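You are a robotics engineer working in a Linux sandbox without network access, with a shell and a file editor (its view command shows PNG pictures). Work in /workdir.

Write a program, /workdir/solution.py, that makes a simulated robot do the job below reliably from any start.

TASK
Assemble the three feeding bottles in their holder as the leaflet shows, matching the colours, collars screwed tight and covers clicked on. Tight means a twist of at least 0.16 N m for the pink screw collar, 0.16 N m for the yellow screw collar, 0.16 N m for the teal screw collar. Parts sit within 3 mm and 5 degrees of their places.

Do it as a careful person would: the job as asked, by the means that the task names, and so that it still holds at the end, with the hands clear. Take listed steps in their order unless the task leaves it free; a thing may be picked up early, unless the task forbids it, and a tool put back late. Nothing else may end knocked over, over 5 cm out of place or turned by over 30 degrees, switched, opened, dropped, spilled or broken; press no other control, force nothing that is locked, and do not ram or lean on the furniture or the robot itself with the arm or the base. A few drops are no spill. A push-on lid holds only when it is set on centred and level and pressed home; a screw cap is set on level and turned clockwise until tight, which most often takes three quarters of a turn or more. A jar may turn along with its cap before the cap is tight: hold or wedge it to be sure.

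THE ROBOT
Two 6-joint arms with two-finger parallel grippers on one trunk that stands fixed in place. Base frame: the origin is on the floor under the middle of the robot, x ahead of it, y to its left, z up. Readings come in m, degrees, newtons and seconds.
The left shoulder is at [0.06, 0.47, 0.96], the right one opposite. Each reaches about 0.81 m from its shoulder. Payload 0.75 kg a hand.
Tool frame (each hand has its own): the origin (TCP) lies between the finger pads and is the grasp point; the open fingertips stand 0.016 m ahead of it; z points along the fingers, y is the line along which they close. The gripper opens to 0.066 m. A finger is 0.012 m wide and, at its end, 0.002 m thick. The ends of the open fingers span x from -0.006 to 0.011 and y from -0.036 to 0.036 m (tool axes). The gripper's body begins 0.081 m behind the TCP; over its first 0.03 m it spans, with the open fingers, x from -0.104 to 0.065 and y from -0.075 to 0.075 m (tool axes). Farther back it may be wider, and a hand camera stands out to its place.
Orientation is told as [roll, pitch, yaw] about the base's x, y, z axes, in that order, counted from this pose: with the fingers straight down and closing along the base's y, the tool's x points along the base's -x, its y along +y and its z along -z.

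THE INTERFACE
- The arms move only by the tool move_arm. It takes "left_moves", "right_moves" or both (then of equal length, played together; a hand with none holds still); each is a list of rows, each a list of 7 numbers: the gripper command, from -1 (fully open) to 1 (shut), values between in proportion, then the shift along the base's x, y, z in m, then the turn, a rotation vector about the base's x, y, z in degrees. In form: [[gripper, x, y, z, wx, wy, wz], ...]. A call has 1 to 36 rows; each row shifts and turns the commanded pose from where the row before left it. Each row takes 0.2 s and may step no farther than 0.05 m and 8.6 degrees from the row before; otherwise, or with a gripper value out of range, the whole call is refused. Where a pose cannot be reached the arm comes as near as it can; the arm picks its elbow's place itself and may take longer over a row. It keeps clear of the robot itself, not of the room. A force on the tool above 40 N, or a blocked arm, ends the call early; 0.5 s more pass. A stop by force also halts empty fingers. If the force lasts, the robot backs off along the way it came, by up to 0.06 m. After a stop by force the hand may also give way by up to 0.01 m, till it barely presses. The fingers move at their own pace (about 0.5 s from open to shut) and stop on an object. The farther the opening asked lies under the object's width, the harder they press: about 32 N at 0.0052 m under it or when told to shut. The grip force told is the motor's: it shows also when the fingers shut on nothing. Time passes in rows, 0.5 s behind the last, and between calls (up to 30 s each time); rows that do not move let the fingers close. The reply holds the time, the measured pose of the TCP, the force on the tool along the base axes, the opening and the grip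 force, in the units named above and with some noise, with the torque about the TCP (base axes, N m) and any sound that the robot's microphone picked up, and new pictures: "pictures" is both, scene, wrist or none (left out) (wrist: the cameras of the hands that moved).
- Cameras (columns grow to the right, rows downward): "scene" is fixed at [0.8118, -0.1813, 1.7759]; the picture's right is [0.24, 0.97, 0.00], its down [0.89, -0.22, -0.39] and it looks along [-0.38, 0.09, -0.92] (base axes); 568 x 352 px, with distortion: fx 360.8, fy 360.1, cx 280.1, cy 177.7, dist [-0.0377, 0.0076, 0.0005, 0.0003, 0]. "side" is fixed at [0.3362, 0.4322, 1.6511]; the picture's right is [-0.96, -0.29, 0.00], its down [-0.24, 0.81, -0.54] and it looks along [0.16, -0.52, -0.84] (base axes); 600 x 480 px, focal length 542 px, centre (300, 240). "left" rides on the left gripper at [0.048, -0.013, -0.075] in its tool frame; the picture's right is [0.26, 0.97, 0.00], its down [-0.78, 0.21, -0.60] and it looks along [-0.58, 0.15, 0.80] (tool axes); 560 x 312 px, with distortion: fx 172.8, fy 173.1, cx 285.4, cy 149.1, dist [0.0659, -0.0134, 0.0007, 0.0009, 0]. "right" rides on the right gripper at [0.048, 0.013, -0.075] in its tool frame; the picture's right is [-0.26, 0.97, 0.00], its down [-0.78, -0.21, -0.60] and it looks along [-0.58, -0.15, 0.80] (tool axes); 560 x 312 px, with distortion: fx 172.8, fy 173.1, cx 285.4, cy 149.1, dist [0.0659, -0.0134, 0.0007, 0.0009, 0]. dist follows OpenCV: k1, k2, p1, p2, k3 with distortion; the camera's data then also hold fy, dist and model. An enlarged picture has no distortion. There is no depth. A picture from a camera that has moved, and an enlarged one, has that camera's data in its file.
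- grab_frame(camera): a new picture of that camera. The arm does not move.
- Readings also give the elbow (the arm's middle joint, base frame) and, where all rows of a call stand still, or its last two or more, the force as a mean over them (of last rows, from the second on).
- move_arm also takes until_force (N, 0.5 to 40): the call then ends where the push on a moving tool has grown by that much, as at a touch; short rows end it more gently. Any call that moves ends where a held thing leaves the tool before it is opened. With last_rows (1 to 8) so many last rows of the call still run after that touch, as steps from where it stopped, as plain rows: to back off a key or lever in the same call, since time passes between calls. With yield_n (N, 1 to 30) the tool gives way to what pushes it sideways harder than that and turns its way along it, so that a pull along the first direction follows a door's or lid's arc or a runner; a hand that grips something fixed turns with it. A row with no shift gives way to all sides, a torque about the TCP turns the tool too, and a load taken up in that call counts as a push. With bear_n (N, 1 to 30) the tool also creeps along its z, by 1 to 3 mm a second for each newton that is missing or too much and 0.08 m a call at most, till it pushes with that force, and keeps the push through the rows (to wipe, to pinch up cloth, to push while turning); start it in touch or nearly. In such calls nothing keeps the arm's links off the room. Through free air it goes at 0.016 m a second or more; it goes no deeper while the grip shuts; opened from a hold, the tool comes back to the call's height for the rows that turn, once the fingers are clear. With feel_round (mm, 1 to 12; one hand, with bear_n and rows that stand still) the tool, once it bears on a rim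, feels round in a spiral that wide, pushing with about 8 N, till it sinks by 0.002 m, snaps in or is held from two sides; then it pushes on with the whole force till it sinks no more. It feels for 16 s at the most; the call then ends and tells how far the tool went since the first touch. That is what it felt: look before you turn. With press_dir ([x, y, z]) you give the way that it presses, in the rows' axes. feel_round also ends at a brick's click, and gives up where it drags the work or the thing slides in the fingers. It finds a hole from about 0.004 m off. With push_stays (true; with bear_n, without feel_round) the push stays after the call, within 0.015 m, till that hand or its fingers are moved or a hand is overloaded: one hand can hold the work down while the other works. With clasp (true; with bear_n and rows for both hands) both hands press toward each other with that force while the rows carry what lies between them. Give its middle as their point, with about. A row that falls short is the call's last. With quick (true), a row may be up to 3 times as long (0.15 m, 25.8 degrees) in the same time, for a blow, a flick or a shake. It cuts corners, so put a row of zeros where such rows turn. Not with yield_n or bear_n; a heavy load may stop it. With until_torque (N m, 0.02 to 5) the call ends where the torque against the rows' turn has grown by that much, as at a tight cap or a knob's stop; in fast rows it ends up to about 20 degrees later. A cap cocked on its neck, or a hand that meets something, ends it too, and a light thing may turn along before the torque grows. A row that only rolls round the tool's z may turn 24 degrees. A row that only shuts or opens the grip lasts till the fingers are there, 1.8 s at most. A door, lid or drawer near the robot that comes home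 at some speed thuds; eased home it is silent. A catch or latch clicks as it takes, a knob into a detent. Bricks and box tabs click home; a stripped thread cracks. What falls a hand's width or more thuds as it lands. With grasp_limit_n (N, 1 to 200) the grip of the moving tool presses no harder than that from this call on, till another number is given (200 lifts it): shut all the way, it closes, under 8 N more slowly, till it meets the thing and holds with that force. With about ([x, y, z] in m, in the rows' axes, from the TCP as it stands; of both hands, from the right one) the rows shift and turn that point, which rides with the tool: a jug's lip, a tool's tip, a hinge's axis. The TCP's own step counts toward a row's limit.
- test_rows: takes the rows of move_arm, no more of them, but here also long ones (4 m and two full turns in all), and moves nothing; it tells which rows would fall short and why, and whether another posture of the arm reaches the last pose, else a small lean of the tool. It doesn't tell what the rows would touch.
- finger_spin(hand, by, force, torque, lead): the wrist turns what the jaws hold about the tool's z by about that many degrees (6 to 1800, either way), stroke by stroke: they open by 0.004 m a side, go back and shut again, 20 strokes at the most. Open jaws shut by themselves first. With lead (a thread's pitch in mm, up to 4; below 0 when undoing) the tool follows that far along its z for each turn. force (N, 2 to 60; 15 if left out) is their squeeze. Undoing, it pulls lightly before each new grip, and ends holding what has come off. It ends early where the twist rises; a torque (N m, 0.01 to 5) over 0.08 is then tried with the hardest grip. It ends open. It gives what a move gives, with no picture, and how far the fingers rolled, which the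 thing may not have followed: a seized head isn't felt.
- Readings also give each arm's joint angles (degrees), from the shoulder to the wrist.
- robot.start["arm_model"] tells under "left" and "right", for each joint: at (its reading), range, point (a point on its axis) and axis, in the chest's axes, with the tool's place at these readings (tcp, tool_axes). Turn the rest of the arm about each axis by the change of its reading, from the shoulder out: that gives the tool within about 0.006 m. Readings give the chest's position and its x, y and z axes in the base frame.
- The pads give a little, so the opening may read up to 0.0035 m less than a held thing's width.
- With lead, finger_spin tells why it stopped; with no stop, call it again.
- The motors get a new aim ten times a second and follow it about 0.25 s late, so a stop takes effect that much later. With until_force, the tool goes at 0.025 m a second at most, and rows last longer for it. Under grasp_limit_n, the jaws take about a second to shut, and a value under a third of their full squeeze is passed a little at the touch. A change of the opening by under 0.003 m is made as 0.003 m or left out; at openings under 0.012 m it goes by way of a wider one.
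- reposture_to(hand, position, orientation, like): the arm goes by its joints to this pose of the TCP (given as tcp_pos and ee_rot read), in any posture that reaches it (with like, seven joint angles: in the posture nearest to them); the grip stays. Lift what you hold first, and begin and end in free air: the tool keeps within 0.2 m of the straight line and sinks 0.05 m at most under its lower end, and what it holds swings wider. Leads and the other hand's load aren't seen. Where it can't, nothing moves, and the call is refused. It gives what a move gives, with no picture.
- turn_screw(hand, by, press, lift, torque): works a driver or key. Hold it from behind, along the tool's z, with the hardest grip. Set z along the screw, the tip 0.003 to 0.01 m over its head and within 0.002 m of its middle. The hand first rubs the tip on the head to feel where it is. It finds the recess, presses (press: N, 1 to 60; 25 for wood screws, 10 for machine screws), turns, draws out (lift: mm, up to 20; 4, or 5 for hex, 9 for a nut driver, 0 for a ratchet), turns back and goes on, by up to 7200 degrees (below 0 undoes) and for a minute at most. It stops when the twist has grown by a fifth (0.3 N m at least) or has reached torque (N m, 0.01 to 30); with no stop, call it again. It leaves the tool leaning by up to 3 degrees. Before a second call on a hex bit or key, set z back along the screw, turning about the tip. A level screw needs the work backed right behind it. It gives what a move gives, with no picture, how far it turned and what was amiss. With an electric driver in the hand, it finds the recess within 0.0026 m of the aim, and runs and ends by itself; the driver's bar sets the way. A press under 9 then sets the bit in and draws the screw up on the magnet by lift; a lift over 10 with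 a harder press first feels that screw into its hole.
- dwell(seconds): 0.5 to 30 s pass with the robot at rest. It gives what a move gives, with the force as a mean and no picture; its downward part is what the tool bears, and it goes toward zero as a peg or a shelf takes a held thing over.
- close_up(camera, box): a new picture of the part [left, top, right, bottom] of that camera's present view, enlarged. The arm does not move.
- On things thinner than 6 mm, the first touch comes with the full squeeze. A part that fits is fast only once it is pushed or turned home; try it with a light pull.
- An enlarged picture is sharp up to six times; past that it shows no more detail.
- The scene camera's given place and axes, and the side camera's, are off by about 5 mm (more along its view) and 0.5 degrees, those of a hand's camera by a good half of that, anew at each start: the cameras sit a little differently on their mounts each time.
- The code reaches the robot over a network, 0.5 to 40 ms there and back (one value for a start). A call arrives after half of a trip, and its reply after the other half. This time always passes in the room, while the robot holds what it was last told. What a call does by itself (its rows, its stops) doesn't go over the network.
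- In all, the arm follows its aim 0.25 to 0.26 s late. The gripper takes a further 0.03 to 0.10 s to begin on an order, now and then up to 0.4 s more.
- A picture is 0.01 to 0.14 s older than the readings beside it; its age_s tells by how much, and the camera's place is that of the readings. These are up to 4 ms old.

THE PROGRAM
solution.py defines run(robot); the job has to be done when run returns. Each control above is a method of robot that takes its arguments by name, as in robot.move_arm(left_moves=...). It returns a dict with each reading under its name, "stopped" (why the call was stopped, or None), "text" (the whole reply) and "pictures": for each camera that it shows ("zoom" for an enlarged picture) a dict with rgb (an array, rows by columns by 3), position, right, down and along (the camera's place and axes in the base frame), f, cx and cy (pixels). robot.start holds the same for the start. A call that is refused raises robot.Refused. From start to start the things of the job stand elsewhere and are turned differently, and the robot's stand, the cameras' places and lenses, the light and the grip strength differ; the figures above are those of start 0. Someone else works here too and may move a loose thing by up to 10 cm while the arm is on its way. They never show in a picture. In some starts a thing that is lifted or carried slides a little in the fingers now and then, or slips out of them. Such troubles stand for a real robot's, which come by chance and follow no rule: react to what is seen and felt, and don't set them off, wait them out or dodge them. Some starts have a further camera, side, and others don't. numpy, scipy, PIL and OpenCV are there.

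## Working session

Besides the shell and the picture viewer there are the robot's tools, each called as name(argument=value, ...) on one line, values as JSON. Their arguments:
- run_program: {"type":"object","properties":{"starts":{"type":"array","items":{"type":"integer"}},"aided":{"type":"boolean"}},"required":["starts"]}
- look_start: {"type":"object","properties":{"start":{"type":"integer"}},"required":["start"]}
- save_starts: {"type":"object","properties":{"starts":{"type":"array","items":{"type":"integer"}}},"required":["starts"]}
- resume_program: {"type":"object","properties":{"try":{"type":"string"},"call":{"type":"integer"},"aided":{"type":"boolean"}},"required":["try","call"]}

Start 0 reads:
time_s: 0.0
left_tcp_pos: [0.3464, 0.0725, 0.9974]
left_ee_rot: [0.7, 0.5, -0.1]
left_ft_force: [0.8, -0.6, -0.7]
left_moment: [-0.01, -0.01, -0.01]
left_finger_gap: 0.0659
left_gripper_force: 0.0
left_joint angles: [54.3, 28.0, 0.0, 62.0, 0.0, 90.9, 54.1]
left_elbow: [0.1729, 0.313, 1.197]
right_tcp_pos: [0.3058, -0.1792, 1.0826]
right_ee_rot: [-0.6, 0.3, 0.1]
right_ft_force: [-1.1, 0.7, -0.7]
right_moment: [-0.02, 0.0, -0.03]
right_finger_gap: 0.0659
right_gripper_force: 0.0
right_joint angles: [49.9, 4.8, 0.0, 79.8, -0.1, 96.1, 49.8]
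right_elbow: [0.1142, -0.4059, 1.254]
chest position: [-0.0, 0.0, 0.96]
chest axes: [[1.0, 0.0, 0.0], [0.0, 1.0, 0.0], [0.0, 0.0, 1.0]]
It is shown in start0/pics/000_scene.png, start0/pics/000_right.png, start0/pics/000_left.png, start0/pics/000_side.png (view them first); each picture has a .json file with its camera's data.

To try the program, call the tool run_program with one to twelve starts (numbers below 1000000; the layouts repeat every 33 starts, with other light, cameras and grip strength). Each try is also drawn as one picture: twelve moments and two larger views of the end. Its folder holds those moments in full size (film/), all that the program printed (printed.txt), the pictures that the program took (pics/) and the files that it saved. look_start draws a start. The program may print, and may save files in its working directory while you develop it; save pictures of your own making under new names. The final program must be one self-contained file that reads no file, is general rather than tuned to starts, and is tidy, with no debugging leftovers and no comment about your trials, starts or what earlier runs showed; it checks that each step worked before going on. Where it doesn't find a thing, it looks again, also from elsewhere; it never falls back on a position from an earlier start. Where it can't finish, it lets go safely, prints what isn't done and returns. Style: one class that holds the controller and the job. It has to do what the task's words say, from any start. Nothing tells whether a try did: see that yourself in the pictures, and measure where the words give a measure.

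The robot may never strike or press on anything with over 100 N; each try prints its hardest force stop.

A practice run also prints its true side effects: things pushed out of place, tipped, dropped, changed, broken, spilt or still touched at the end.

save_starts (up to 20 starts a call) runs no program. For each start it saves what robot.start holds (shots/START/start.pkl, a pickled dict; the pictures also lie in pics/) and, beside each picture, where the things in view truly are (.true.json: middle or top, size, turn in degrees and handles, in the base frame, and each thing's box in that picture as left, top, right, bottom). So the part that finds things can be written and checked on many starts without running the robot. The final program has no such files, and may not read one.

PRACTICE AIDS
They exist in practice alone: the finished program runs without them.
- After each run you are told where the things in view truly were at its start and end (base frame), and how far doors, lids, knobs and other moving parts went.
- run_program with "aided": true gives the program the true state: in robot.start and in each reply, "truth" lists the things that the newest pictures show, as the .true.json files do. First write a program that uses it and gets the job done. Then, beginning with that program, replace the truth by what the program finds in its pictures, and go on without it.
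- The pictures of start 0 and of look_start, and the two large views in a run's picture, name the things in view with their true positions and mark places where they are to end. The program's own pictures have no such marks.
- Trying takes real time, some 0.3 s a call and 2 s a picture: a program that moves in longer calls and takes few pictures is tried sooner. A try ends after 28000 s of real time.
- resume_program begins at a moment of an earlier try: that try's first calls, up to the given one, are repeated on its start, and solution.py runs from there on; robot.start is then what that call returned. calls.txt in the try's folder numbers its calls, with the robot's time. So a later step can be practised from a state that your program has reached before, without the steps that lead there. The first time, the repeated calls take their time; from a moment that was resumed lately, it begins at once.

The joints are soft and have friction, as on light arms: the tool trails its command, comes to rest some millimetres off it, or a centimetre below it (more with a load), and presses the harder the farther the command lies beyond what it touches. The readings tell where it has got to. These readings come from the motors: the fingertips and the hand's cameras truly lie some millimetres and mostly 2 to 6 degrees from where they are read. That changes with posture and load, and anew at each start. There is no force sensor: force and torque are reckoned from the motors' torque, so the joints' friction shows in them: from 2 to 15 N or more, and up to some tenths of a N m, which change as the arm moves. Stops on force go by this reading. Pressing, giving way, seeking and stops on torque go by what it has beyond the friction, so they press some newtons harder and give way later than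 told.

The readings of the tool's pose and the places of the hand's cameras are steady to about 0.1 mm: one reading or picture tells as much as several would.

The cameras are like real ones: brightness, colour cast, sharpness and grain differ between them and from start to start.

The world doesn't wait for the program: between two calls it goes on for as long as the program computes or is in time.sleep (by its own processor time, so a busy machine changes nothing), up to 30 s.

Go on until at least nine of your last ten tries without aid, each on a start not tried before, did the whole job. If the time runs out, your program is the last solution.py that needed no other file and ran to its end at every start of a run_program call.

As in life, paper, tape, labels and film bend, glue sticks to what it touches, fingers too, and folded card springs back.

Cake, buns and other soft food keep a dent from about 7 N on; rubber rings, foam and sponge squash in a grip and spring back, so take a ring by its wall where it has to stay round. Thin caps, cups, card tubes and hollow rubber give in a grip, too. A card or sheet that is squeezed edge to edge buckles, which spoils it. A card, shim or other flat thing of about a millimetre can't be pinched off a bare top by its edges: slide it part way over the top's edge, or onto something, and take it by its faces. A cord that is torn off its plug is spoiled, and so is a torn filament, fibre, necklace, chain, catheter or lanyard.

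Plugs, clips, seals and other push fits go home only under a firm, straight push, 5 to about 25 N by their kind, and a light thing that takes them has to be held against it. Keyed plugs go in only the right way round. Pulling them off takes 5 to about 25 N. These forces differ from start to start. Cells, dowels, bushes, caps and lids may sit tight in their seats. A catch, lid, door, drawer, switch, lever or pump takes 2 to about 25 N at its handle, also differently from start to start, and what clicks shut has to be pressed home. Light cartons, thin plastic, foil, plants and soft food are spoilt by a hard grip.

```bash
cd /workdir; ls -laR . | head -50; nproc; free -g; python3 -c "import sys, numpy, scipy, cv2, PIL; print(sys.version, numpy.__version__, scipy.__version__, cv2.__version__, PIL.__version__)"; for f in start0/pics/*.json; do echo $f; cat $f; echo; done
```

```text
.:
total 16
drwxr-xr-x  4 agent agent 4096 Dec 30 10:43 .
drwxr-xr-x 22 root  root  4096 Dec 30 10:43 ..
drwxr-xr-x  2 agent agent 4096 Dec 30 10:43 pics
drwxr-xr-x  3 agent agent 4096 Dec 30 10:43 start0

./pics:
total 8
drwxr-xr-x 2 agent agent 4096 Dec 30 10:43 .
drwxr-xr-x 4 agent agent 4096 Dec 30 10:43 ..

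./start0:
total 12
drwxr-xr-x 3 agent agent 4096 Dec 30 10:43 .
drwxr-xr-x 4 agent agent 4096 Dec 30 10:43 ..
drwxr-xr-x 2 agent agent 4096 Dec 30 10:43 pics

./start0/pics:
total 1328
drwxr-xr-x 2 agent agent   4096 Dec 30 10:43 .
drwxr-xr-x 3 agent agent   4096 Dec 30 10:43 ..
-rw-r--r-- 1 agent agent    274 Jan  1  1970 000_left.json
-rw-r--r-- 1 agent agent 228922 Jan  1  1970 000_left.png
-rw-r--r-- 1 agent agent    279 Jan  1  1970 000_right.json
-rw-r--r-- 1 agent agent 277434 Jan  1  1970 000_right.png
-rw-r--r-- 1 agent agent    275 Jan  1  1970 000_scene.json
-rw-r--r-- 1 agent agent 305394 Jan  1  1970 000_scene.png
-rw-r--r-- 1 agent agent    198 Jan  1  1970 000_side.json
-rw-r--r-- 1 agent agent 518690 Jan  1  1970 000_side.png
2
               total        used        free      shared  buff/cache   available
Mem:               3           0           3           0           0           3
Swap:              0           0           0
3.13.15 (main, Aug  5 2026, 12:25:43) [GCC 15.3.0] 2.3.5 1.16.1 4.12.0 12.3.0
start0/pics/000_left.json
{"position": [0.2999, 0.0588, 1.0719], "right": [-0.254, 0.9671, 0.0147], "down": [0.7811, 0.1961, 0.5927], "along": [0.5703, 0.162, -0.8053], "f": 172.8, "cx": 285.4, "cy": 149.1, "fy": 173.1, "dist": [0.0659, -0.0134, 0.0007, 0.0009, 0], "model": "radial", "age_s": 0.098}
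start0/pics/000_right.json
{"position": [0.2576, -0.1644, 1.1571], "right": [0.2549, 0.9669, -0.0109], "down": [0.7787, -0.1985, 0.5952], "along": [0.5732, -0.1602, -0.8036], "f": 172.8, "cx": 285.4, "cy": 149.1, "fy": 173.1, "dist": [0.0659, -0.0134, 0.0007, 0.0009, 0], "model": "radial", "age_s": 0.094}
start0/pics/000_scene.json
{"position": [0.8118, -0.1813, 1.7759], "right": [0.2417, 0.9703, 0.0], "down": [0.8947, -0.2229, -0.3871], "along": [-0.3756, 0.0936, -0.922], "f": 360.8, "cx": 280.1, "cy": 177.7, "fy": 360.1, "dist": [-0.0377, 0.0076, 0.0005, 0.0003, 0], "model": "radial", "age_s": 0.098}
start0/pics/000_side.json
{"position": [0.3362, 0.4322, 1.6511], "right": [-0.9576, -0.288, 0.0], "down": [-0.2427, 0.8068, -0.5386], "along": [0.1551, -0.5158, -0.8426], "f": 542.4, "cx": 300.0, "cy": 240.0, "age_s": 0.086}
```

View /workdir/start0/pics/000_scene.png

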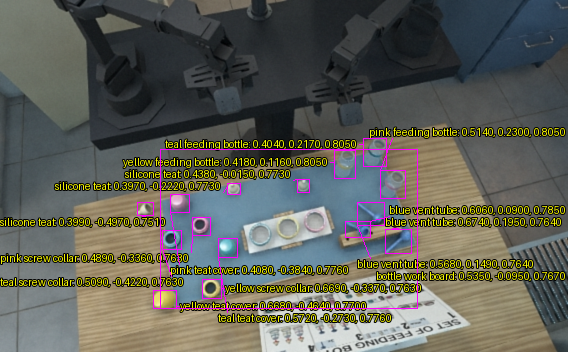

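View /workdir/start0/pics/000_side.png

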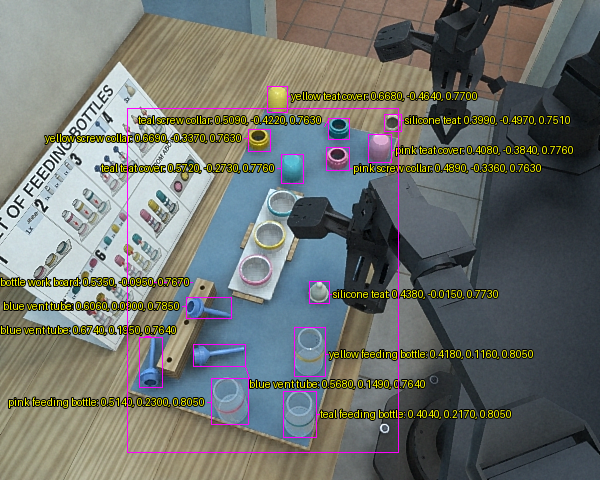

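View /workdir/start0/pics/000_left.png

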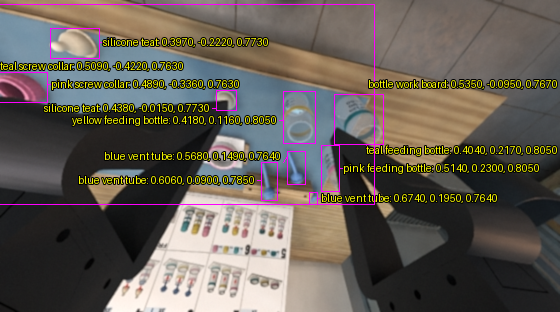

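View /workdir/start0/pics/000_right.png

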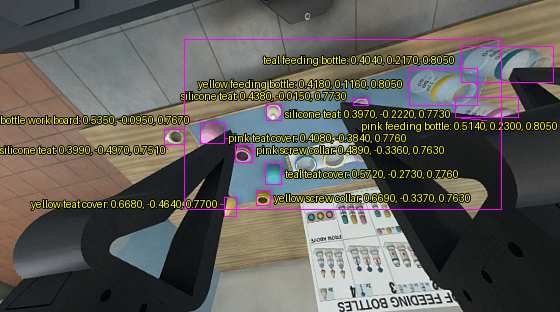

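save_starts(starts=[0,1,2,3,4,5,6,7,8,9,10,11,12,13,14,15,16,17,18,19])

```text
shots/0: start.pkl, pics/000_scene.true.json, pics/000_right.true.json, pics/000_left.true.json, pics/000_side.true.json
shots/1: start.pkl, pics/000_scene.true.json, pics/000_right.true.json, pics/000_left.true.json, pics/000_side.true.json
shots/2: start.pkl, pics/000_scene.true.json, pics/000_right.true.json, pics/000_left.true.json, pics/000_side.true.json
shots/3: start.pkl, pics/000_scene.true.json, pics/000_right.true.json, pics/000_left.true.json, pics/000_side.true.json
shots/4: start.pkl, pics/000_scene.true.json, pics/000_right.true.json, pics/000_left.true.json, pics/000_side.true.json
shots/5: start.pkl, pics/000_scene.true.json, pics/000_right.true.json, pics/000_left.true.json, pics/000_side.true.json
shots/6: start.pkl, pics/000_scene.true.json, pics/000_right.true.json, pics/000_left.true.json, pics/000_side.true.json
shots/7: start.pkl, pics/000_scene.true.json, pics/000_right.true.json, pics/000_left.true.json, pics/000_side.true.json
shots/8: start.pkl, pics/000_scene.true.json, pics/000_right.true.json, pics/000_left.true.json, pics/000_side.true.json
shots/9: start.pkl, pics/000_scene.true.json, pics/000_right.true.json, pics/000_left.true.json, pics/000_side.true.json
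shots/10: start.pkl, pics/000_scene.true.json, pics/000_right.true.json, pics/000_left.true.json, pics/000_side.true.json
shots/11: start.pkl, pics/000_scene.true.json, pics/000_right.true.json, pics/000_left.true.json, pics/000_side.true.json
shots/12: start.pkl, pics/000_scene.true.json, pics/000_right.true.json, pics/000_left.true.json, pics/000_side.true.json
shots/13: start.pkl, pics/000_scene.true.json, pics/000_right.true.json, pics/000_left.true.json, pics/000_side.true.json
shots/14: start.pkl, pics/000_scene.true.json, pics/000_right.true.json, pics/000_left.true.json, pics/000_side.true.json
shots/15: start.pkl, pics/000_scene.true.json, pics/000_right.true.json, pics/000_left.true.json, pics/000_side.true.json
shots/16: start.pkl, pics/000_scene.true.json, pics/000_right.true.json, pics/000_left.true.json, pics/000_side.true.json
shots/17: start.pkl, pics/000_scene.true.json, pics/000_right.true.json, pics/000_left.true.json, pics/000_side.true.json
shots/18: start.pkl, pics/000_scene.true.json, pics/000_right.true.json, pics/000_left.true.json, pics/000_side.true.json
shots/19: start.pkl, pics/000_scene.true.json, pics/000_right.true.json, pics/000_left.true.json, pics/000_side.true.json
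```

save_starts(starts=[20,21,22,23,24,25,26,27,28,29,30,31,32])

```text
shots/20: start.pkl, pics/000_scene.true.json, pics/000_right.true.json, pics/000_left.true.json, pics/000_side.true.json
shots/21: start.pkl, pics/000_scene.true.json, pics/000_right.true.json, pics/000_left.true.json, pics/000_side.true.json
shots/22: start.pkl, pics/000_scene.true.json, pics/000_right.true.json, pics/000_left.true.json, pics/000_side.true.json
shots/23: start.pkl, pics/000_scene.true.json, pics/000_right.true.json, pics/000_left.true.json, pics/000_side.true.json
shots/24: start.pkl, pics/000_scene.true.json, pics/000_right.true.json, pics/000_left.true.json, pics/000_side.true.json
shots/25: start.pkl, pics/000_scene.true.json, pics/000_right.true.json, pics/000_left.true.json, pics/000_side.true.json
shots/26: start.pkl, pics/000_scene.true.json, pics/000_right.true.json, pics/000_left.true.json, pics/000_side.true.json
shots/27: start.pkl, pics/000_scene.true.json, pics/000_right.true.json, pics/000_left.true.json, pics/000_side.true.json
shots/28: start.pkl, pics/000_scene.true.json, pics/000_right.true.json, pics/000_left.true.json, pics/000_side.true.json
shots/29: start.pkl, pics/000_scene.true.json, pics/000_right.true.json, pics/000_left.true.json, pics/000_side.true.json
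shots/30: start.pkl, pics/000_scene.true.json, pics/000_right.true.json, pics/000_left.true.json, pics/000_side.true.json
shots/31: start.pkl, pics/000_scene.true.json, pics/000_right.true.json, pics/000_left.true.json, pics/000_side.true.json
shots/32: start.pkl, pics/000_scene.true.json, pics/000_right.true.json, pics/000_left.true.json, pics/000_side.true.json
```

```bash
cd /workdir; ls -la shots/0 shots/0/pics; cat shots/0/pics/000_scene.true.json; echo; python3 -c "
import pickle, numpy as np
s=pickle.load(open('shots/0/start.pkl','rb'))
for k,v in s.items():
    if k=='pictures':
        for c,p in v.items(): print(c,{a:(b.shape if a=='rgb' else b) for a,b in p.items()})
    else: print(k,':',v)
"
```

```text
shots/0:
total 2472
drwxr-xr-x  3 agent agent    4096 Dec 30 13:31 .
drwxr-xr-x 35 agent agent    4096 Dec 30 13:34 ..
drwxr-xr-x  2 agent agent    4096 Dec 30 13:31 pics
-rw-r--r--  1 agent agent 2517453 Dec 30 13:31 start.pkl

shots/0/pics:
total 1292
drwxr-xr-x 2 agent agent   4096 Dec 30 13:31 .
drwxr-xr-x 3 agent agent   4096 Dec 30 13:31 ..
-rw-r--r-- 1 agent agent    274 Jan  1  1970 000_left.json
-rw-r--r-- 1 agent agent 216125 Jan  1  1970 000_left.png
-rw-r--r-- 1 agent agent   2717 Jan  1  1970 000_left.true.json
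-rw-r--r-- 1 agent agent    279 Jan  1  1970 000_right.json
-rw-r--r-- 1 agent agent 266410 Jan  1  1970 000_right.png
-rw-r--r-- 1 agent agent   2755 Jan  1  1970 000_right.true.json
-rw-r--r-- 1 agent agent    275 Jan  1  1970 000_scene.json
-rw-r--r-- 1 agent agent 283363 Jan  1  1970 000_scene.png
-rw-r--r-- 1 agent agent   2877 Jan  1  1970 000_scene.true.json
-rw-r--r-- 1 agent agent    198 Jan  1  1970 000_side.json
-rw-r--r-- 1 agent agent 506503 Jan  1  1970 000_side.png
-rw-r--r-- 1 agent agent   2847 Jan  1  1970 000_side.true.json
{"time_s": 0.0, "things": [{"name": "pink feeding bottle", "centre": [0.514, 0.23, 0.805], "size": [0.05, 0.05, 0.106], "yaw": -21.0, "tilt": 0, "foot_top_z": [0.752, 0.858], "box": [380, 170, 405, 198]}, {"name": "blue vent tube", "centre": [0.674, 0.195, 0.764], "size": [0.037, 0.037, 0.087], "yaw": -158.0, "tilt": 79, "foot_top_z": [0.734, 0.794], "box": [385, 229, 411, 253]}, {"name": "silicone teat", "centre": [0.438, -0.015, 0.773], "size": [0.037, 0.037, 0.043], "yaw": -78.0, "tilt": 0, "foot_top_z": [0.752, 0.795], "box": [297, 179, 309, 192]}, {"name": "yellow feeding bottle", "centre": [0.418, 0.116, 0.805], "size": [0.05, 0.05, 0.106], "yaw": -31.0, "tilt": 0, "foot_top_z": [0.752, 0.858], "box": [334, 150, 355, 178]}, {"name": "blue vent tube", "centre": [0.606, 0.09, 0.785], "size": [0.037, 0.037, 0.087], "yaw": 143.0, "tilt": 44, "foot_top_z": [0.736, 0.834], "box": [345, 221, 370, 237]}, {"name": "silicone teat", "centre": [0.399, -0.497, 0.751], "size": [0.037, 0.037, 0.043], "yaw": 67.0, "tilt": 111, "foot_top_z": [0.723, 0.779], "box": [137, 202, 153, 215]}, {"name": "teal feeding bottle", "centre": [0.404, 0.217, 0.805], "size": [0.05, 0.05, 0.106], "yaw": -62.0, "tilt": 0, "foot_top_z": [0.752, 0.858], "box": [363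, 138, 386, 166]}, {"name": "blue vent tube", "centre": [0.568, 0.149, 0.764], "size": [0.037, 0.037, 0.087], "yaw": 117.0, "tilt": 79, "foot_top_z": [0.733, 0.795], "box": [357, 202, 384, 225]}, {"name": "silicone teat", "centre": [0.397, -0.222, 0.773], "size": [0.037, 0.037, 0.043], "yaw": 15.0, "tilt": 0, "foot_top_z": [0.752, 0.795], "box": [227, 183, 240, 194]}, {"name": "pink screw collar", "centre": [0.489, -0.336, 0.763], "size": [0.048, 0.048, 0.023], "yaw": -130.0, "tilt": 0, "foot_top_z": [0.752, 0.775], "box": [192, 217, 210, 235]}, {"name": "pink teat cover", "centre": [0.408, -0.384, 0.776], "size": [0.046, 0.046, 0.047], "yaw": -176.0, "tilt": 0, "foot_top_z": [0.752, 0.799], "box": [170, 194, 189, 212]}, {"name": "yellow screw collar", "centre": [0.669, -0.337, 0.763], "size": [0.048, 0.048, 0.023], "yaw": 111.0, "tilt": 0, "foot_top_z": [0.752, 0.775], "box": [202, 279, 221, 298]}, {"name": "yellow teat cover", "centre": [0.668, -0.464, 0.77], "size": [0.046, 0.046, 0.047], "yaw": 97.0, "tilt": 20, "foot_top_z": [0.739, 0.801], "box": [153, 290, 176, 308]}, {"name": "teal screw collar", "centre": [0.509, -0.422, 0.763], "size": [0.048, 0.048, 0.023], "yaw": 75.0, "tilt": 0, "foot_top_z": [0.752, 0.775], "box": [162, 230, 181, 249]}, {"name": "teal teat cover", "centre": [0.572, -0.273, 0.776], "size": [0.046, 0.046, 0.047], "yaw": 46.0, "tilt": 0, "foot_top_z": [0.752, 0.799], "box": [218, 238, 237, 257]}, {"name": "bottle work board", "centre": [0.535, -0.095, 0.767], "size": [0.7, 0.32, 0.054], "yaw": -90.0, "tilt": 0, "foot_top_z": [0.74, 0.794], "box": [160, 149, 417, 308]}]}
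stopped : None
text : time_s: 0.0
left_tcp_pos: [0.3464, 0.0725, 0.9974]
left_ee_rot: [0.7, 0.5, -0.1]
left_ft_force: [0.8, -0.6, -0.7]
left_moment: [-0.01, -0.01, -0.01]
left_finger_gap: 0.0659
left_gripper_force: 0.0
left_joint angles: [54.3, 28.0, 0.0, 62.0, 0.0, 90.9, 54.1]
left_elbow: [0.1729, 0.313, 1.197]
right_tcp_pos: [0.3058, -0.1792, 1.0826]
right_ee_rot: [-0.6, 0.3, 0.1]
right_ft_force: [-1.1, 0.7, -0.7]
right_moment: [-0.02, 0.0, -0.03]
right_finger_gap: 0.0659
right_gripper_force: 0.0
right_joint angles: [49.9, 4.8, 0.0, 79.8, -0.1, 96.1, 49.8]
right_elbow: [0.1142, -0.4059, 1.254]
chest position: [-0.0, 0.0, 0.96]
chest axes: [[1.0, 0.0, 0.0], [0.0, 1.0, 0.0], [0.0, 0.0, 1.0]]
time_s : 0.0
left_tcp_pos : [0.3464, 0.0725, 0.9974]
left_ee_rot : [0.7, 0.5, -0.1]
left_ft_force : [0.8, -0.6, -0.7]
left_moment : [-0.01, -0.01, -0.01]
left_finger_gap : 0.0659
left_gripper_force : 0.0
left_joint angles : [54.3, 28.0, 0.0, 62.0, 0.0, 90.9, 54.1]
left_elbow : [0.1729, 0.313, 1.197]
right_tcp_pos : [0.3058, -0.1792, 1.0826]
right_ee_rot : [-0.6, 0.3, 0.1]
right_ft_force : [-1.1, 0.7, -0.7]
right_moment : [-0.02, 0.0, -0.03]
right_finger_gap : 0.0659
right_gripper_force : 0.0
right_joint angles : [49.9, 4.8, 0.0, 79.8, -0.1, 96.1, 49.8]
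right_elbow : [0.1142, -0.4059, 1.254]
chest position : [-0.0, 0.0, 0.96]
chest axes : [[1.0, 0.0, 0.0], [0.0, 1.0, 0.0], [0.0, 0.0, 1.0]]
scene {'position': array([ 0.8118, -0.1813,  1.7759]), 'right': array([0.2417, 0.9703, 0.    ]), 'down': array([ 0.8947, -0.2229, -0.3871]), 'along': array([-0.3756,  0.0936, -0.922 ]), 'f': 360.8, 'cx': 280.1, 'cy': 177.7, 'fy': 360.1, 'dist': array([-0.0377,  0.0076,  0.0005,  0.0003,  0.    ]), 'model': 'radial', 'age_s': 0.098, 'rgb': (352, 568, 3)}
right {'position': array([ 0.2576, -0.1644,  1.1571]), 'right': array([ 0.2549,  0.9669, -0.0109]), 'down': array([ 0.7787, -0.1985,  0.5952]), 'along': array([ 0.5732, -0.1602, -0.8036]), 'f': 172.8, 'cx': 285.4, 'cy': 149.1, 'fy': 173.1, 'dist': array([ 0.0659, -0.0134,  0.0007,  0.0009,  0.    ]), 'model': 'radial', 'age_s': 0.094, 'rgb': (312, 560, 3)}
left {'position': array([0.2999, 0.0588, 1.0719]), 'right': array([-0.254 ,  0.9671,  0.0147]), 'down': array([0.7811, 0.1961, 0.5927]), 'along': array([ 0.5703,  0.162 , -0.8053]), 'f': 172.8, 'cx': 285.4, 'cy': 149.1, 'fy': 173.1, 'dist': array([ 0.0659, -0.0134,  0.0007,  0.0009,  0.    ]), 'model': 'radial', 'age_s': 0.098, 'rgb': (312, 560, 3)}
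side {'position': array([0.3362, 0.4322, 1.6511]), 'right': array([-0.9576, -0.288 ,  0.    ]), 'down': array([-0.2427,  0.8068, -0.5386]), 'along': array([ 0.1551, -0.5158, -0.8426]), 'f': 542.4, 'cx': 300.0, 'cy': 240.0, 'age_s': 0.086, 'rgb': (480, 600, 3)}
arm_model : {'left': {'at': [54.25, 27.96, 0.0, 62.04, 0.0, 90.9, 54.11], 'range': [[-175.0, 175.0], [-104.0, 70.0], [0.0, 0.0], [2.0, 178.0], [-175.0, 175.0], [-105.0, 126.0], [-175.0, 175.0]], 'point': [[0.06, 0.47, -0.048], [0.06, 0.47, 0.0], [0.06, 0.47, 0.0], [0.1729, 0.3132, 0.2371], [0.2898, 0.1508, 0.2371], [0.3482, 0.0697, 0.2371], [0.3472, 0.071, 0.1323]], 'axis': [[0.0, 0.0, -1.0], [0.8116, 0.5842, 0.0], [0.0, 0.0, 0.0], [0.8116, 0.5842, 0.0], [-0.5842, 0.8116, 0.0], [0.8116, 0.5842, 0.0], [0.0092, -0.0127, 0.9999]], 'slides': [False, False, False, False, False, False, False], 'tcp': [0.3464, 0.0722, 0.0373], 'tool_axes': [[-1.0, 0.0016, 0.0084], [0.0017, 0.9999, 0.0127], [-0.0084, 0.0127, -0.9999]]}, 'right': {'at': [49.88, 4.77, 0.0, 79.81, -0.12, 96.07, 49.75], 'range': [[-175.0, 175.0], [-104.0, 70.0], [0.0, 0.0], [2.0, 178.0], [-175.0, 175.0], [-105.0, 126.0], [-175.0, 175.0]], 'point': [[0.06, -0.47, -0.0481], [0.06, -0.47, 0.0], [0.06, -0.47, 0.0], [0.1143, -0.4055, 0.294], [0.2426, -0.2533, 0.3129], [0.3068, -0.1772, 0.3224], [0.3062, -0.1782, 0.2176]], 'axis': [[0.0, 0.0, 1.0], [-0.7647, 0.6444, 0.0], [0.0, 0.0, 0.0], [-0.7647, 0.6444, 0.0], [0.6415, 0.7613, 0.0945], [-0.7646, 0.6445, -0.0022], [-0.0056, -0.01, -0.9999]], 'slides': [False, False, False, False, False, False, False], 'tcp': [0.3057, -0.1792, 0.1226], 'tool_axes': [[-1.0, -0.0012, 0.0048], [-0.0013, 1.0, -0.01], [-0.0048, -0.01, -0.9999]]}}
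```

```bash
cd /workdir; mkdir -p dev/v; cat > dev/montage.py <<'E'
import sys, cv2, numpy as np
def montage(ims, cols, out, scale=1.0, labels=None):
    ims=[cv2.imread(i) if isinstance(i,str) else i for i in ims]
    ims=[cv2.resize(i,None,fx=scale,fy=scale,interpolation=cv2.INTER_CUBIC if scale>1 else cv2.INTER_AREA) for i in ims]
    h=max(i.shape[0] for i in ims); w=max(i.shape[1] for i in ims)
    rows=(len(ims)+cols-1)//cols
    M=np.zeros((rows*h,cols*w,3),np.uint8)
    for k,i in enumerate(ims):
        r,c=divmod(k,cols); M[r*h:r*h+i.shape[0],c*w:c*w+i.shape[1]]=i
        if labels: cv2.putText(M,str(labels[k]),(c*w+3,r*h+14),0,0.5,(0,255,255),1)
    cv2.imwrite(out,M)
E
cd dev; python3 -c "
from montage import *
montage([f'../shots/{i}/pics/000_scene.png' for i in range(12)],3,'v/m1.png',labels=range(12))
montage([f'../shots/{i}/pics/000_scene.png' for i in range(12,24)],3,'v/m2.png',labels=range(12,24))
montage([f'../shots/{i}/pics/000_scene.png' for i in range(24,33)],3,'v/m3.png',labels=range(24,33))
montage([f'../shots/0/pics/000_side.png'],1,'v/m4.png',2.5)
"
```

```text
(no output)
```

View /workdir/dev/v/m1.png

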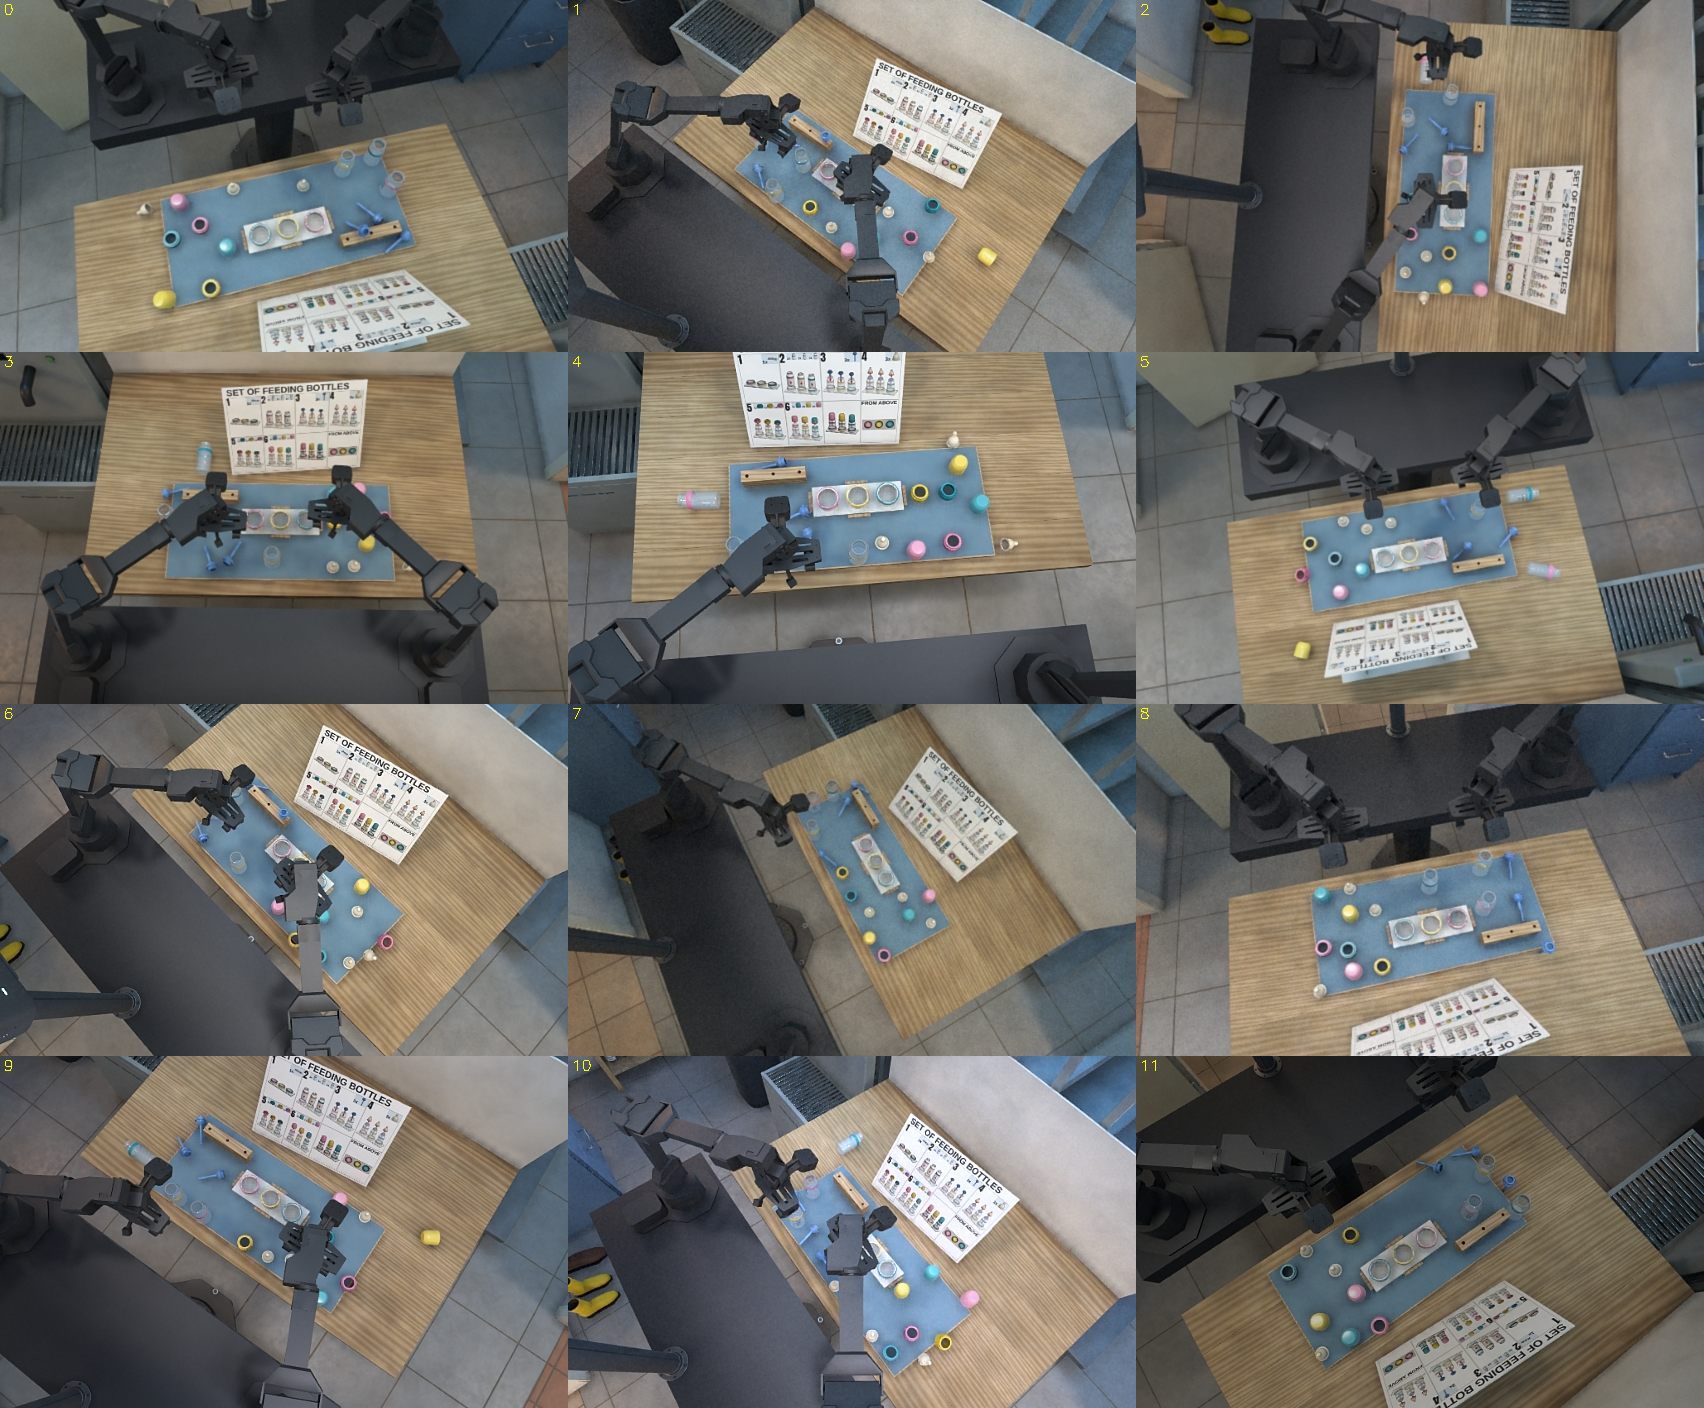

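View /workdir/dev/v/m4.png

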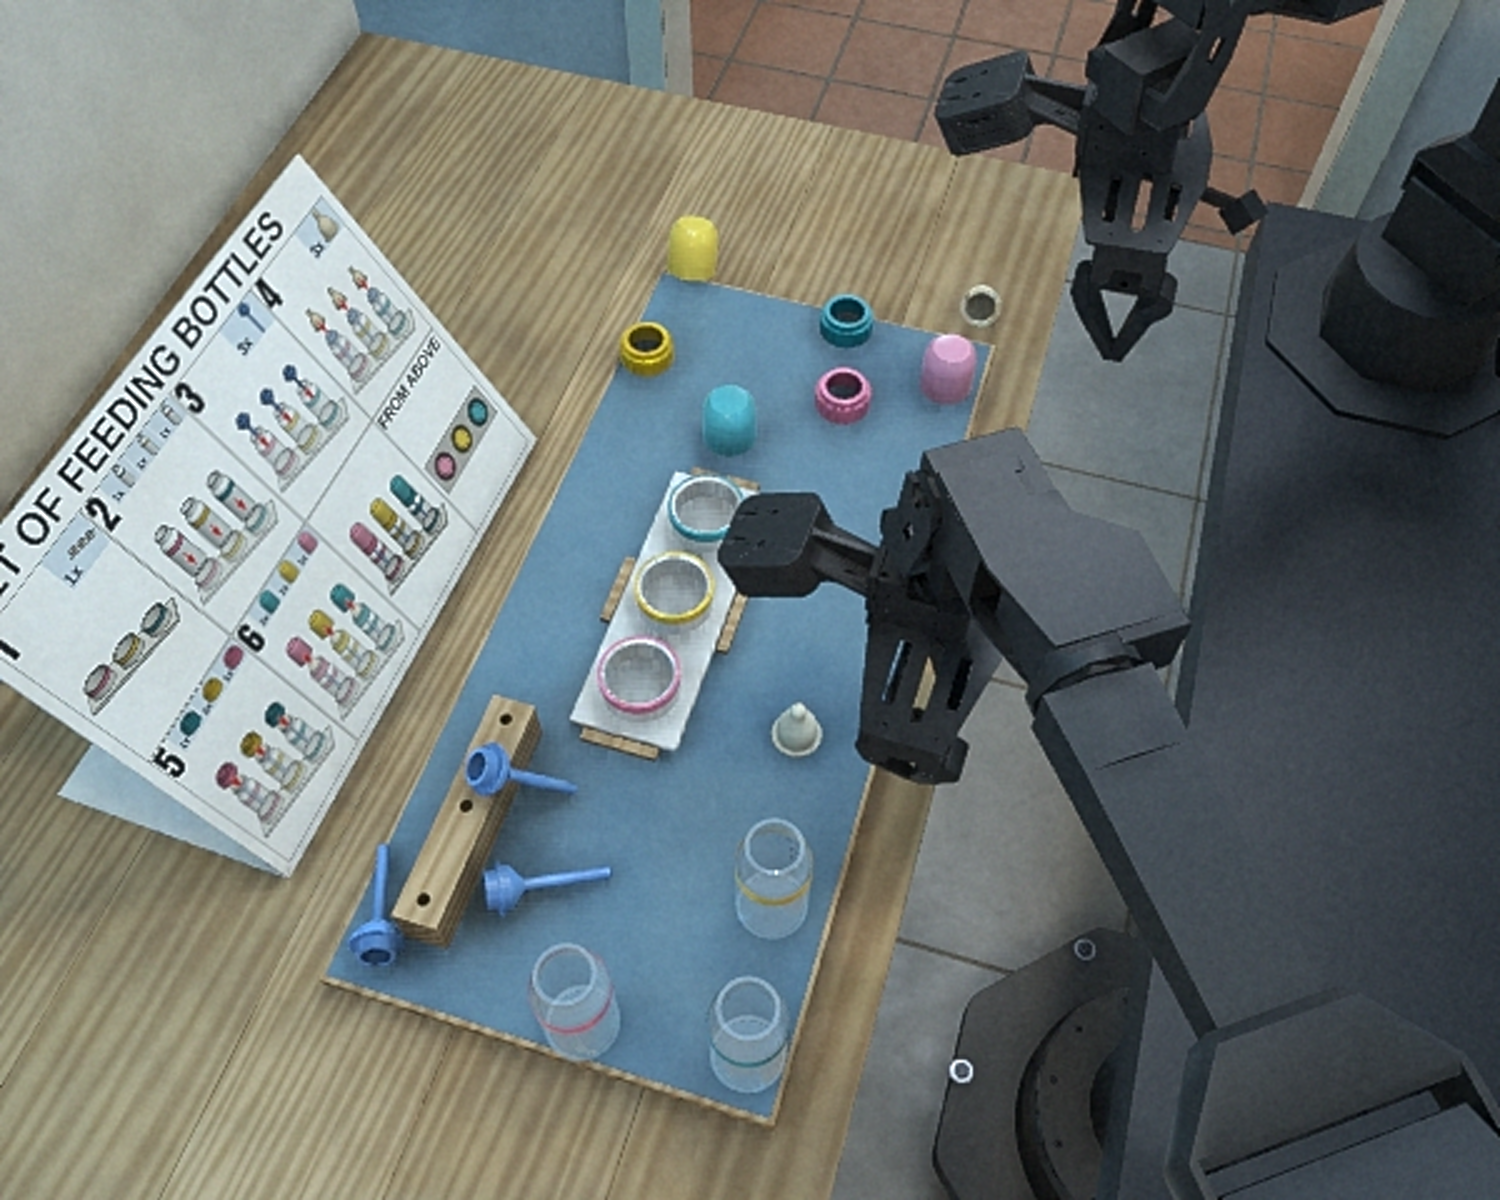

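```bash
cd /workdir; cat > dev/truth.py <<'E'
import json,glob
def things(i):
    out=[]
    for cam in ('scene','side','left','right'):
        try: t=json.load(open(f'/workdir/shots/{i}/pics/000_{cam}.true.json'))['things']
        except FileNotFoundError: continue
        for x in t:
            if not any(x['name']==y['name'] and x['centre']==y['centre'] for y in out): out.append(x)
    return out
E
cd dev; python3 -c "
from truth import *
import collections
for i in range(33):
    T=things(i)
    b=[t for t in T if 'board' in t['name']][0]
    s=f'{i:2d} n={len(T)} B{b[\"centre\"]} {b[\"yaw\"]} | '
    for t in sorted(T,key=lambda t:t['name'].split()[-1]):
        n=t['name'].split()[-1]
        if n=='board': continue
        if t['tilt']>1 and not (n=='tube' and 76<=t['tilt']<=80): s+=f'{n}({t[\"centre\"][0]:.2f},{t[\"centre\"][1]:.2f},{t[\"centre\"][2]:.3f})t{t[\"tilt\"]} '
        elif n=='tube' and t['tilt']<=1: s+='tubeUP '
    print(s)
names=collections.Counter((t['name'],tuple(t['size'])) for i in range(33) for t in things(i))
for k,v in sorted(names.items()): print(k,v)
"
```

```text
 0 n=16 B[0.535, -0.095, 0.767] -90.0 | cover(0.67,-0.46,0.770)t20 teat(0.40,-0.50,0.751)t111 tube(0.61,0.09,0.785)t44 Traceback (most recent call last):
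  File "<string>", line 6, in <module>
    b=[t for t in T if 'board' in t['name']][0]
      ~~~~~~~~~~~~~~~~~~~~~~~~~~~~~~~~~~~~~~^^^
IndexError: list index out of range
```

```bash
cd /workdir/dev; python3 -c "
from truth import *
import collections
for i in range(33):
    T=things(i)
    b=([t for t in T if 'board' in t['name']]+[dict(centre=None,yaw=None)])[0]
    s=f'{i:2d} n={len(T)} B{b[\"centre\"]} {b[\"yaw\"]} | '
    for t in sorted(T,key=lambda t:t['name'].split()[-1]):
        n=t['name'].split()[-1]
        if n=='board': continue
        if t['tilt']>1 and not (n=='tube' and 76<=t['tilt']<=80): s+=f'{n}({t[\"centre\"][0]:.2f},{t[\"centre\"][1]:.2f},{t[\"centre\"][2]:.3f})t{t[\"tilt\"]} '
        elif n=='tube' and t['tilt']<=1: s+='tubeUP '
    print(s)
names=collections.Counter((t['name'],tuple(t['size'])) for i in range(33) for t in things(i))
for k,v in sorted(names.items()): print(k,v)
"
```

```text
 0 n=16 B[0.535, -0.095, 0.767] -90.0 | cover(0.67,-0.46,0.770)t20 teat(0.40,-0.50,0.751)t111 tube(0.61,0.09,0.785)t44 
 1 n=16 BNone None | cover(0.53,-0.58,0.763)t91 tubeUP 
 2 n=16 BNone None | bottle(0.35,0.48,0.765)t90 teat(0.38,-0.31,0.767)t26 
 3 n=16 BNone None | bottle(0.67,0.21,0.765)t90 collar(0.40,-0.41,0.759)t19 teat(0.32,-0.45,0.751)t112 tube(0.56,0.29,0.757)t88 
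 4 n=16 B[0.535, -0.095, 0.767] -90.0 | bottle(0.59,0.33,0.765)t90 teat(0.71,-0.38,0.767)t23 teat(0.40,-0.49,0.751)t111 
 5 n=16 BNone None | bottle(0.59,0.34,0.765)t90 bottle(0.32,0.33,0.765)t90 collar(0.46,-0.46,0.759)t19 cover(0.71,-0.49,0.762)t91 tube(0.46,0.24,0.757)t88 
 6 n=16 B[0.435, -0.045, 0.767] -90.0 | collar(0.48,-0.41,0.759)t19 teat(0.41,-0.41,0.768)t29 tubeUP 
 7 n=16 B[0.585, -0.045, 0.767] -90.0 | 
 8 n=16 B[0.485, -0.045, 0.767] -90.0 | tubeUP 
 9 n=16 BNone None | bottle(0.45,0.34,0.765)t90 cover(0.74,-0.57,0.763)t91 tube(0.55,0.25,0.759)t72 
10 n=16 BNone None | bottle(0.67,0.36,0.765)t90 collar(0.46,-0.41,0.760)t24 cover(0.61,-0.36,0.770)t19 teat(0.38,-0.41,0.767)t23 
11 n=16 BNone None | tube(0.36,0.34,0.757)t88 tube(0.33,0.23,0.758)t70 tubeUP 
12 n=16 BNone None | teat(0.44,-0.44,0.751)t111 tube(0.64,0.27,0.757)t88 tube(0.34,0.07,0.757)t88 
13 n=16 BNone None | bottle(0.42,0.39,0.765)t90 cover(0.70,-0.39,0.770)t21 teat(0.62,-0.45,0.751)t111 teat(0.42,-0.44,0.751)t111 tube(0.39,0.08,0.757)t88 
14 n=16 BNone None | bottle(0.57,0.37,0.765)t90 collar(0.38,-0.41,0.760)t24 tubeUP 
15 n=16 B[0.485, 0.005, 0.767] -90.0 | collar(0.66,-0.33,0.759)t19 tubeUP 
16 n=16 B[0.435, 0.005, 0.767] -90.0 | 
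17 n=16 B[0.485, 0.055, 0.767] -90.0 | teat(0.57,-0.31,0.767)t23 
18 n=16 B[0.585, -0.045, 0.767] -90.0 | bottle(0.60,0.38,0.765)t90 teat(0.54,-0.45,0.751)t111 tube(0.73,0.29,0.757)t88 tube(0.44,0.22,0.760)t72 
19 n=16 BNone None | collar(0.47,-0.31,0.759)t19 tube(0.47,0.41,0.758)t70 
20 n=16 B[0.485, 0.005, 0.767] -90.0 | bottle(0.50,0.42,0.765)t90 cover(0.66,-0.36,0.769)t16 tubeUP 
21 n=16 B[0.435, 0.005, 0.767] -90.0 | bottle(0.39,0.43,0.765)t90 tubeUP 
22 n=16 B[0.435, -0.095, 0.767] -90.0 | collar(0.61,-0.39,0.758)t18 cover(0.47,-0.57,0.763)t91 
23 n=16 BNone None | cover(0.78,-0.33,0.763)t91 
24 n=16 BNone None | bottle(0.37,0.33,0.765)t90 tube(0.29,0.01,0.757)t88 tubeUP 
25 n=16 BNone None | bottle(0.47,0.49,0.765)t90 
26 n=16 BNone None | bottle(0.72,0.36,0.765)t90 tubeUP 
27 n=16 BNone None | collar(0.40,-0.36,0.759)t20 tube(0.65,0.28,0.758)t70 
28 n=16 BNone None | bottle(0.72,0.34,0.765)t90 teat(0.70,-0.25,0.751)t112 tube(0.33,0.28,0.760)t73 
29 n=16 BNone None | cover(0.64,-0.40,0.770)t19 tube(0.60,0.17,0.795)t6 tube(0.39,0.30,0.757)t88 
30 n=16 BNone None | collar(0.47,-0.30,0.760)t24 collar(0.61,-0.23,0.759)t19 cover(0.54,-0.31,0.770)t21 
31 n=16 B[0.485, -0.095, 0.767] -90.0 | teat(0.35,-0.48,0.751)t112 
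32 n=16 BNone None | teat(0.33,-0.35,0.751)t111 tube(0.50,0.40,0.757)t88 
('blue vent tube', (0.037, 0.037, 0.087)) 99
('bottle holder', (0.244, 0.084, 0.032)) 20
('bottle work board', (0.7, 0.32, 0.054)) 13
('pink feeding bottle', (0.05, 0.05, 0.106)) 33
('pink screw collar', (0.048, 0.048, 0.023)) 33
('pink teat cover', (0.046, 0.046, 0.047)) 33
('silicone teat', (0.037, 0.037, 0.043)) 99
('teal feeding bottle', (0.05, 0.05, 0.106)) 33
('teal screw collar', (0.048, 0.048, 0.023)) 33
('teal teat cover', (0.046, 0.046, 0.047)) 33
('yellow feeding bottle', (0.05, 0.05, 0.106)) 33
('yellow screw collar', (0.048, 0.048, 0.023)) 33
('yellow teat cover', (0.046, 0.046, 0.047)) 33
```

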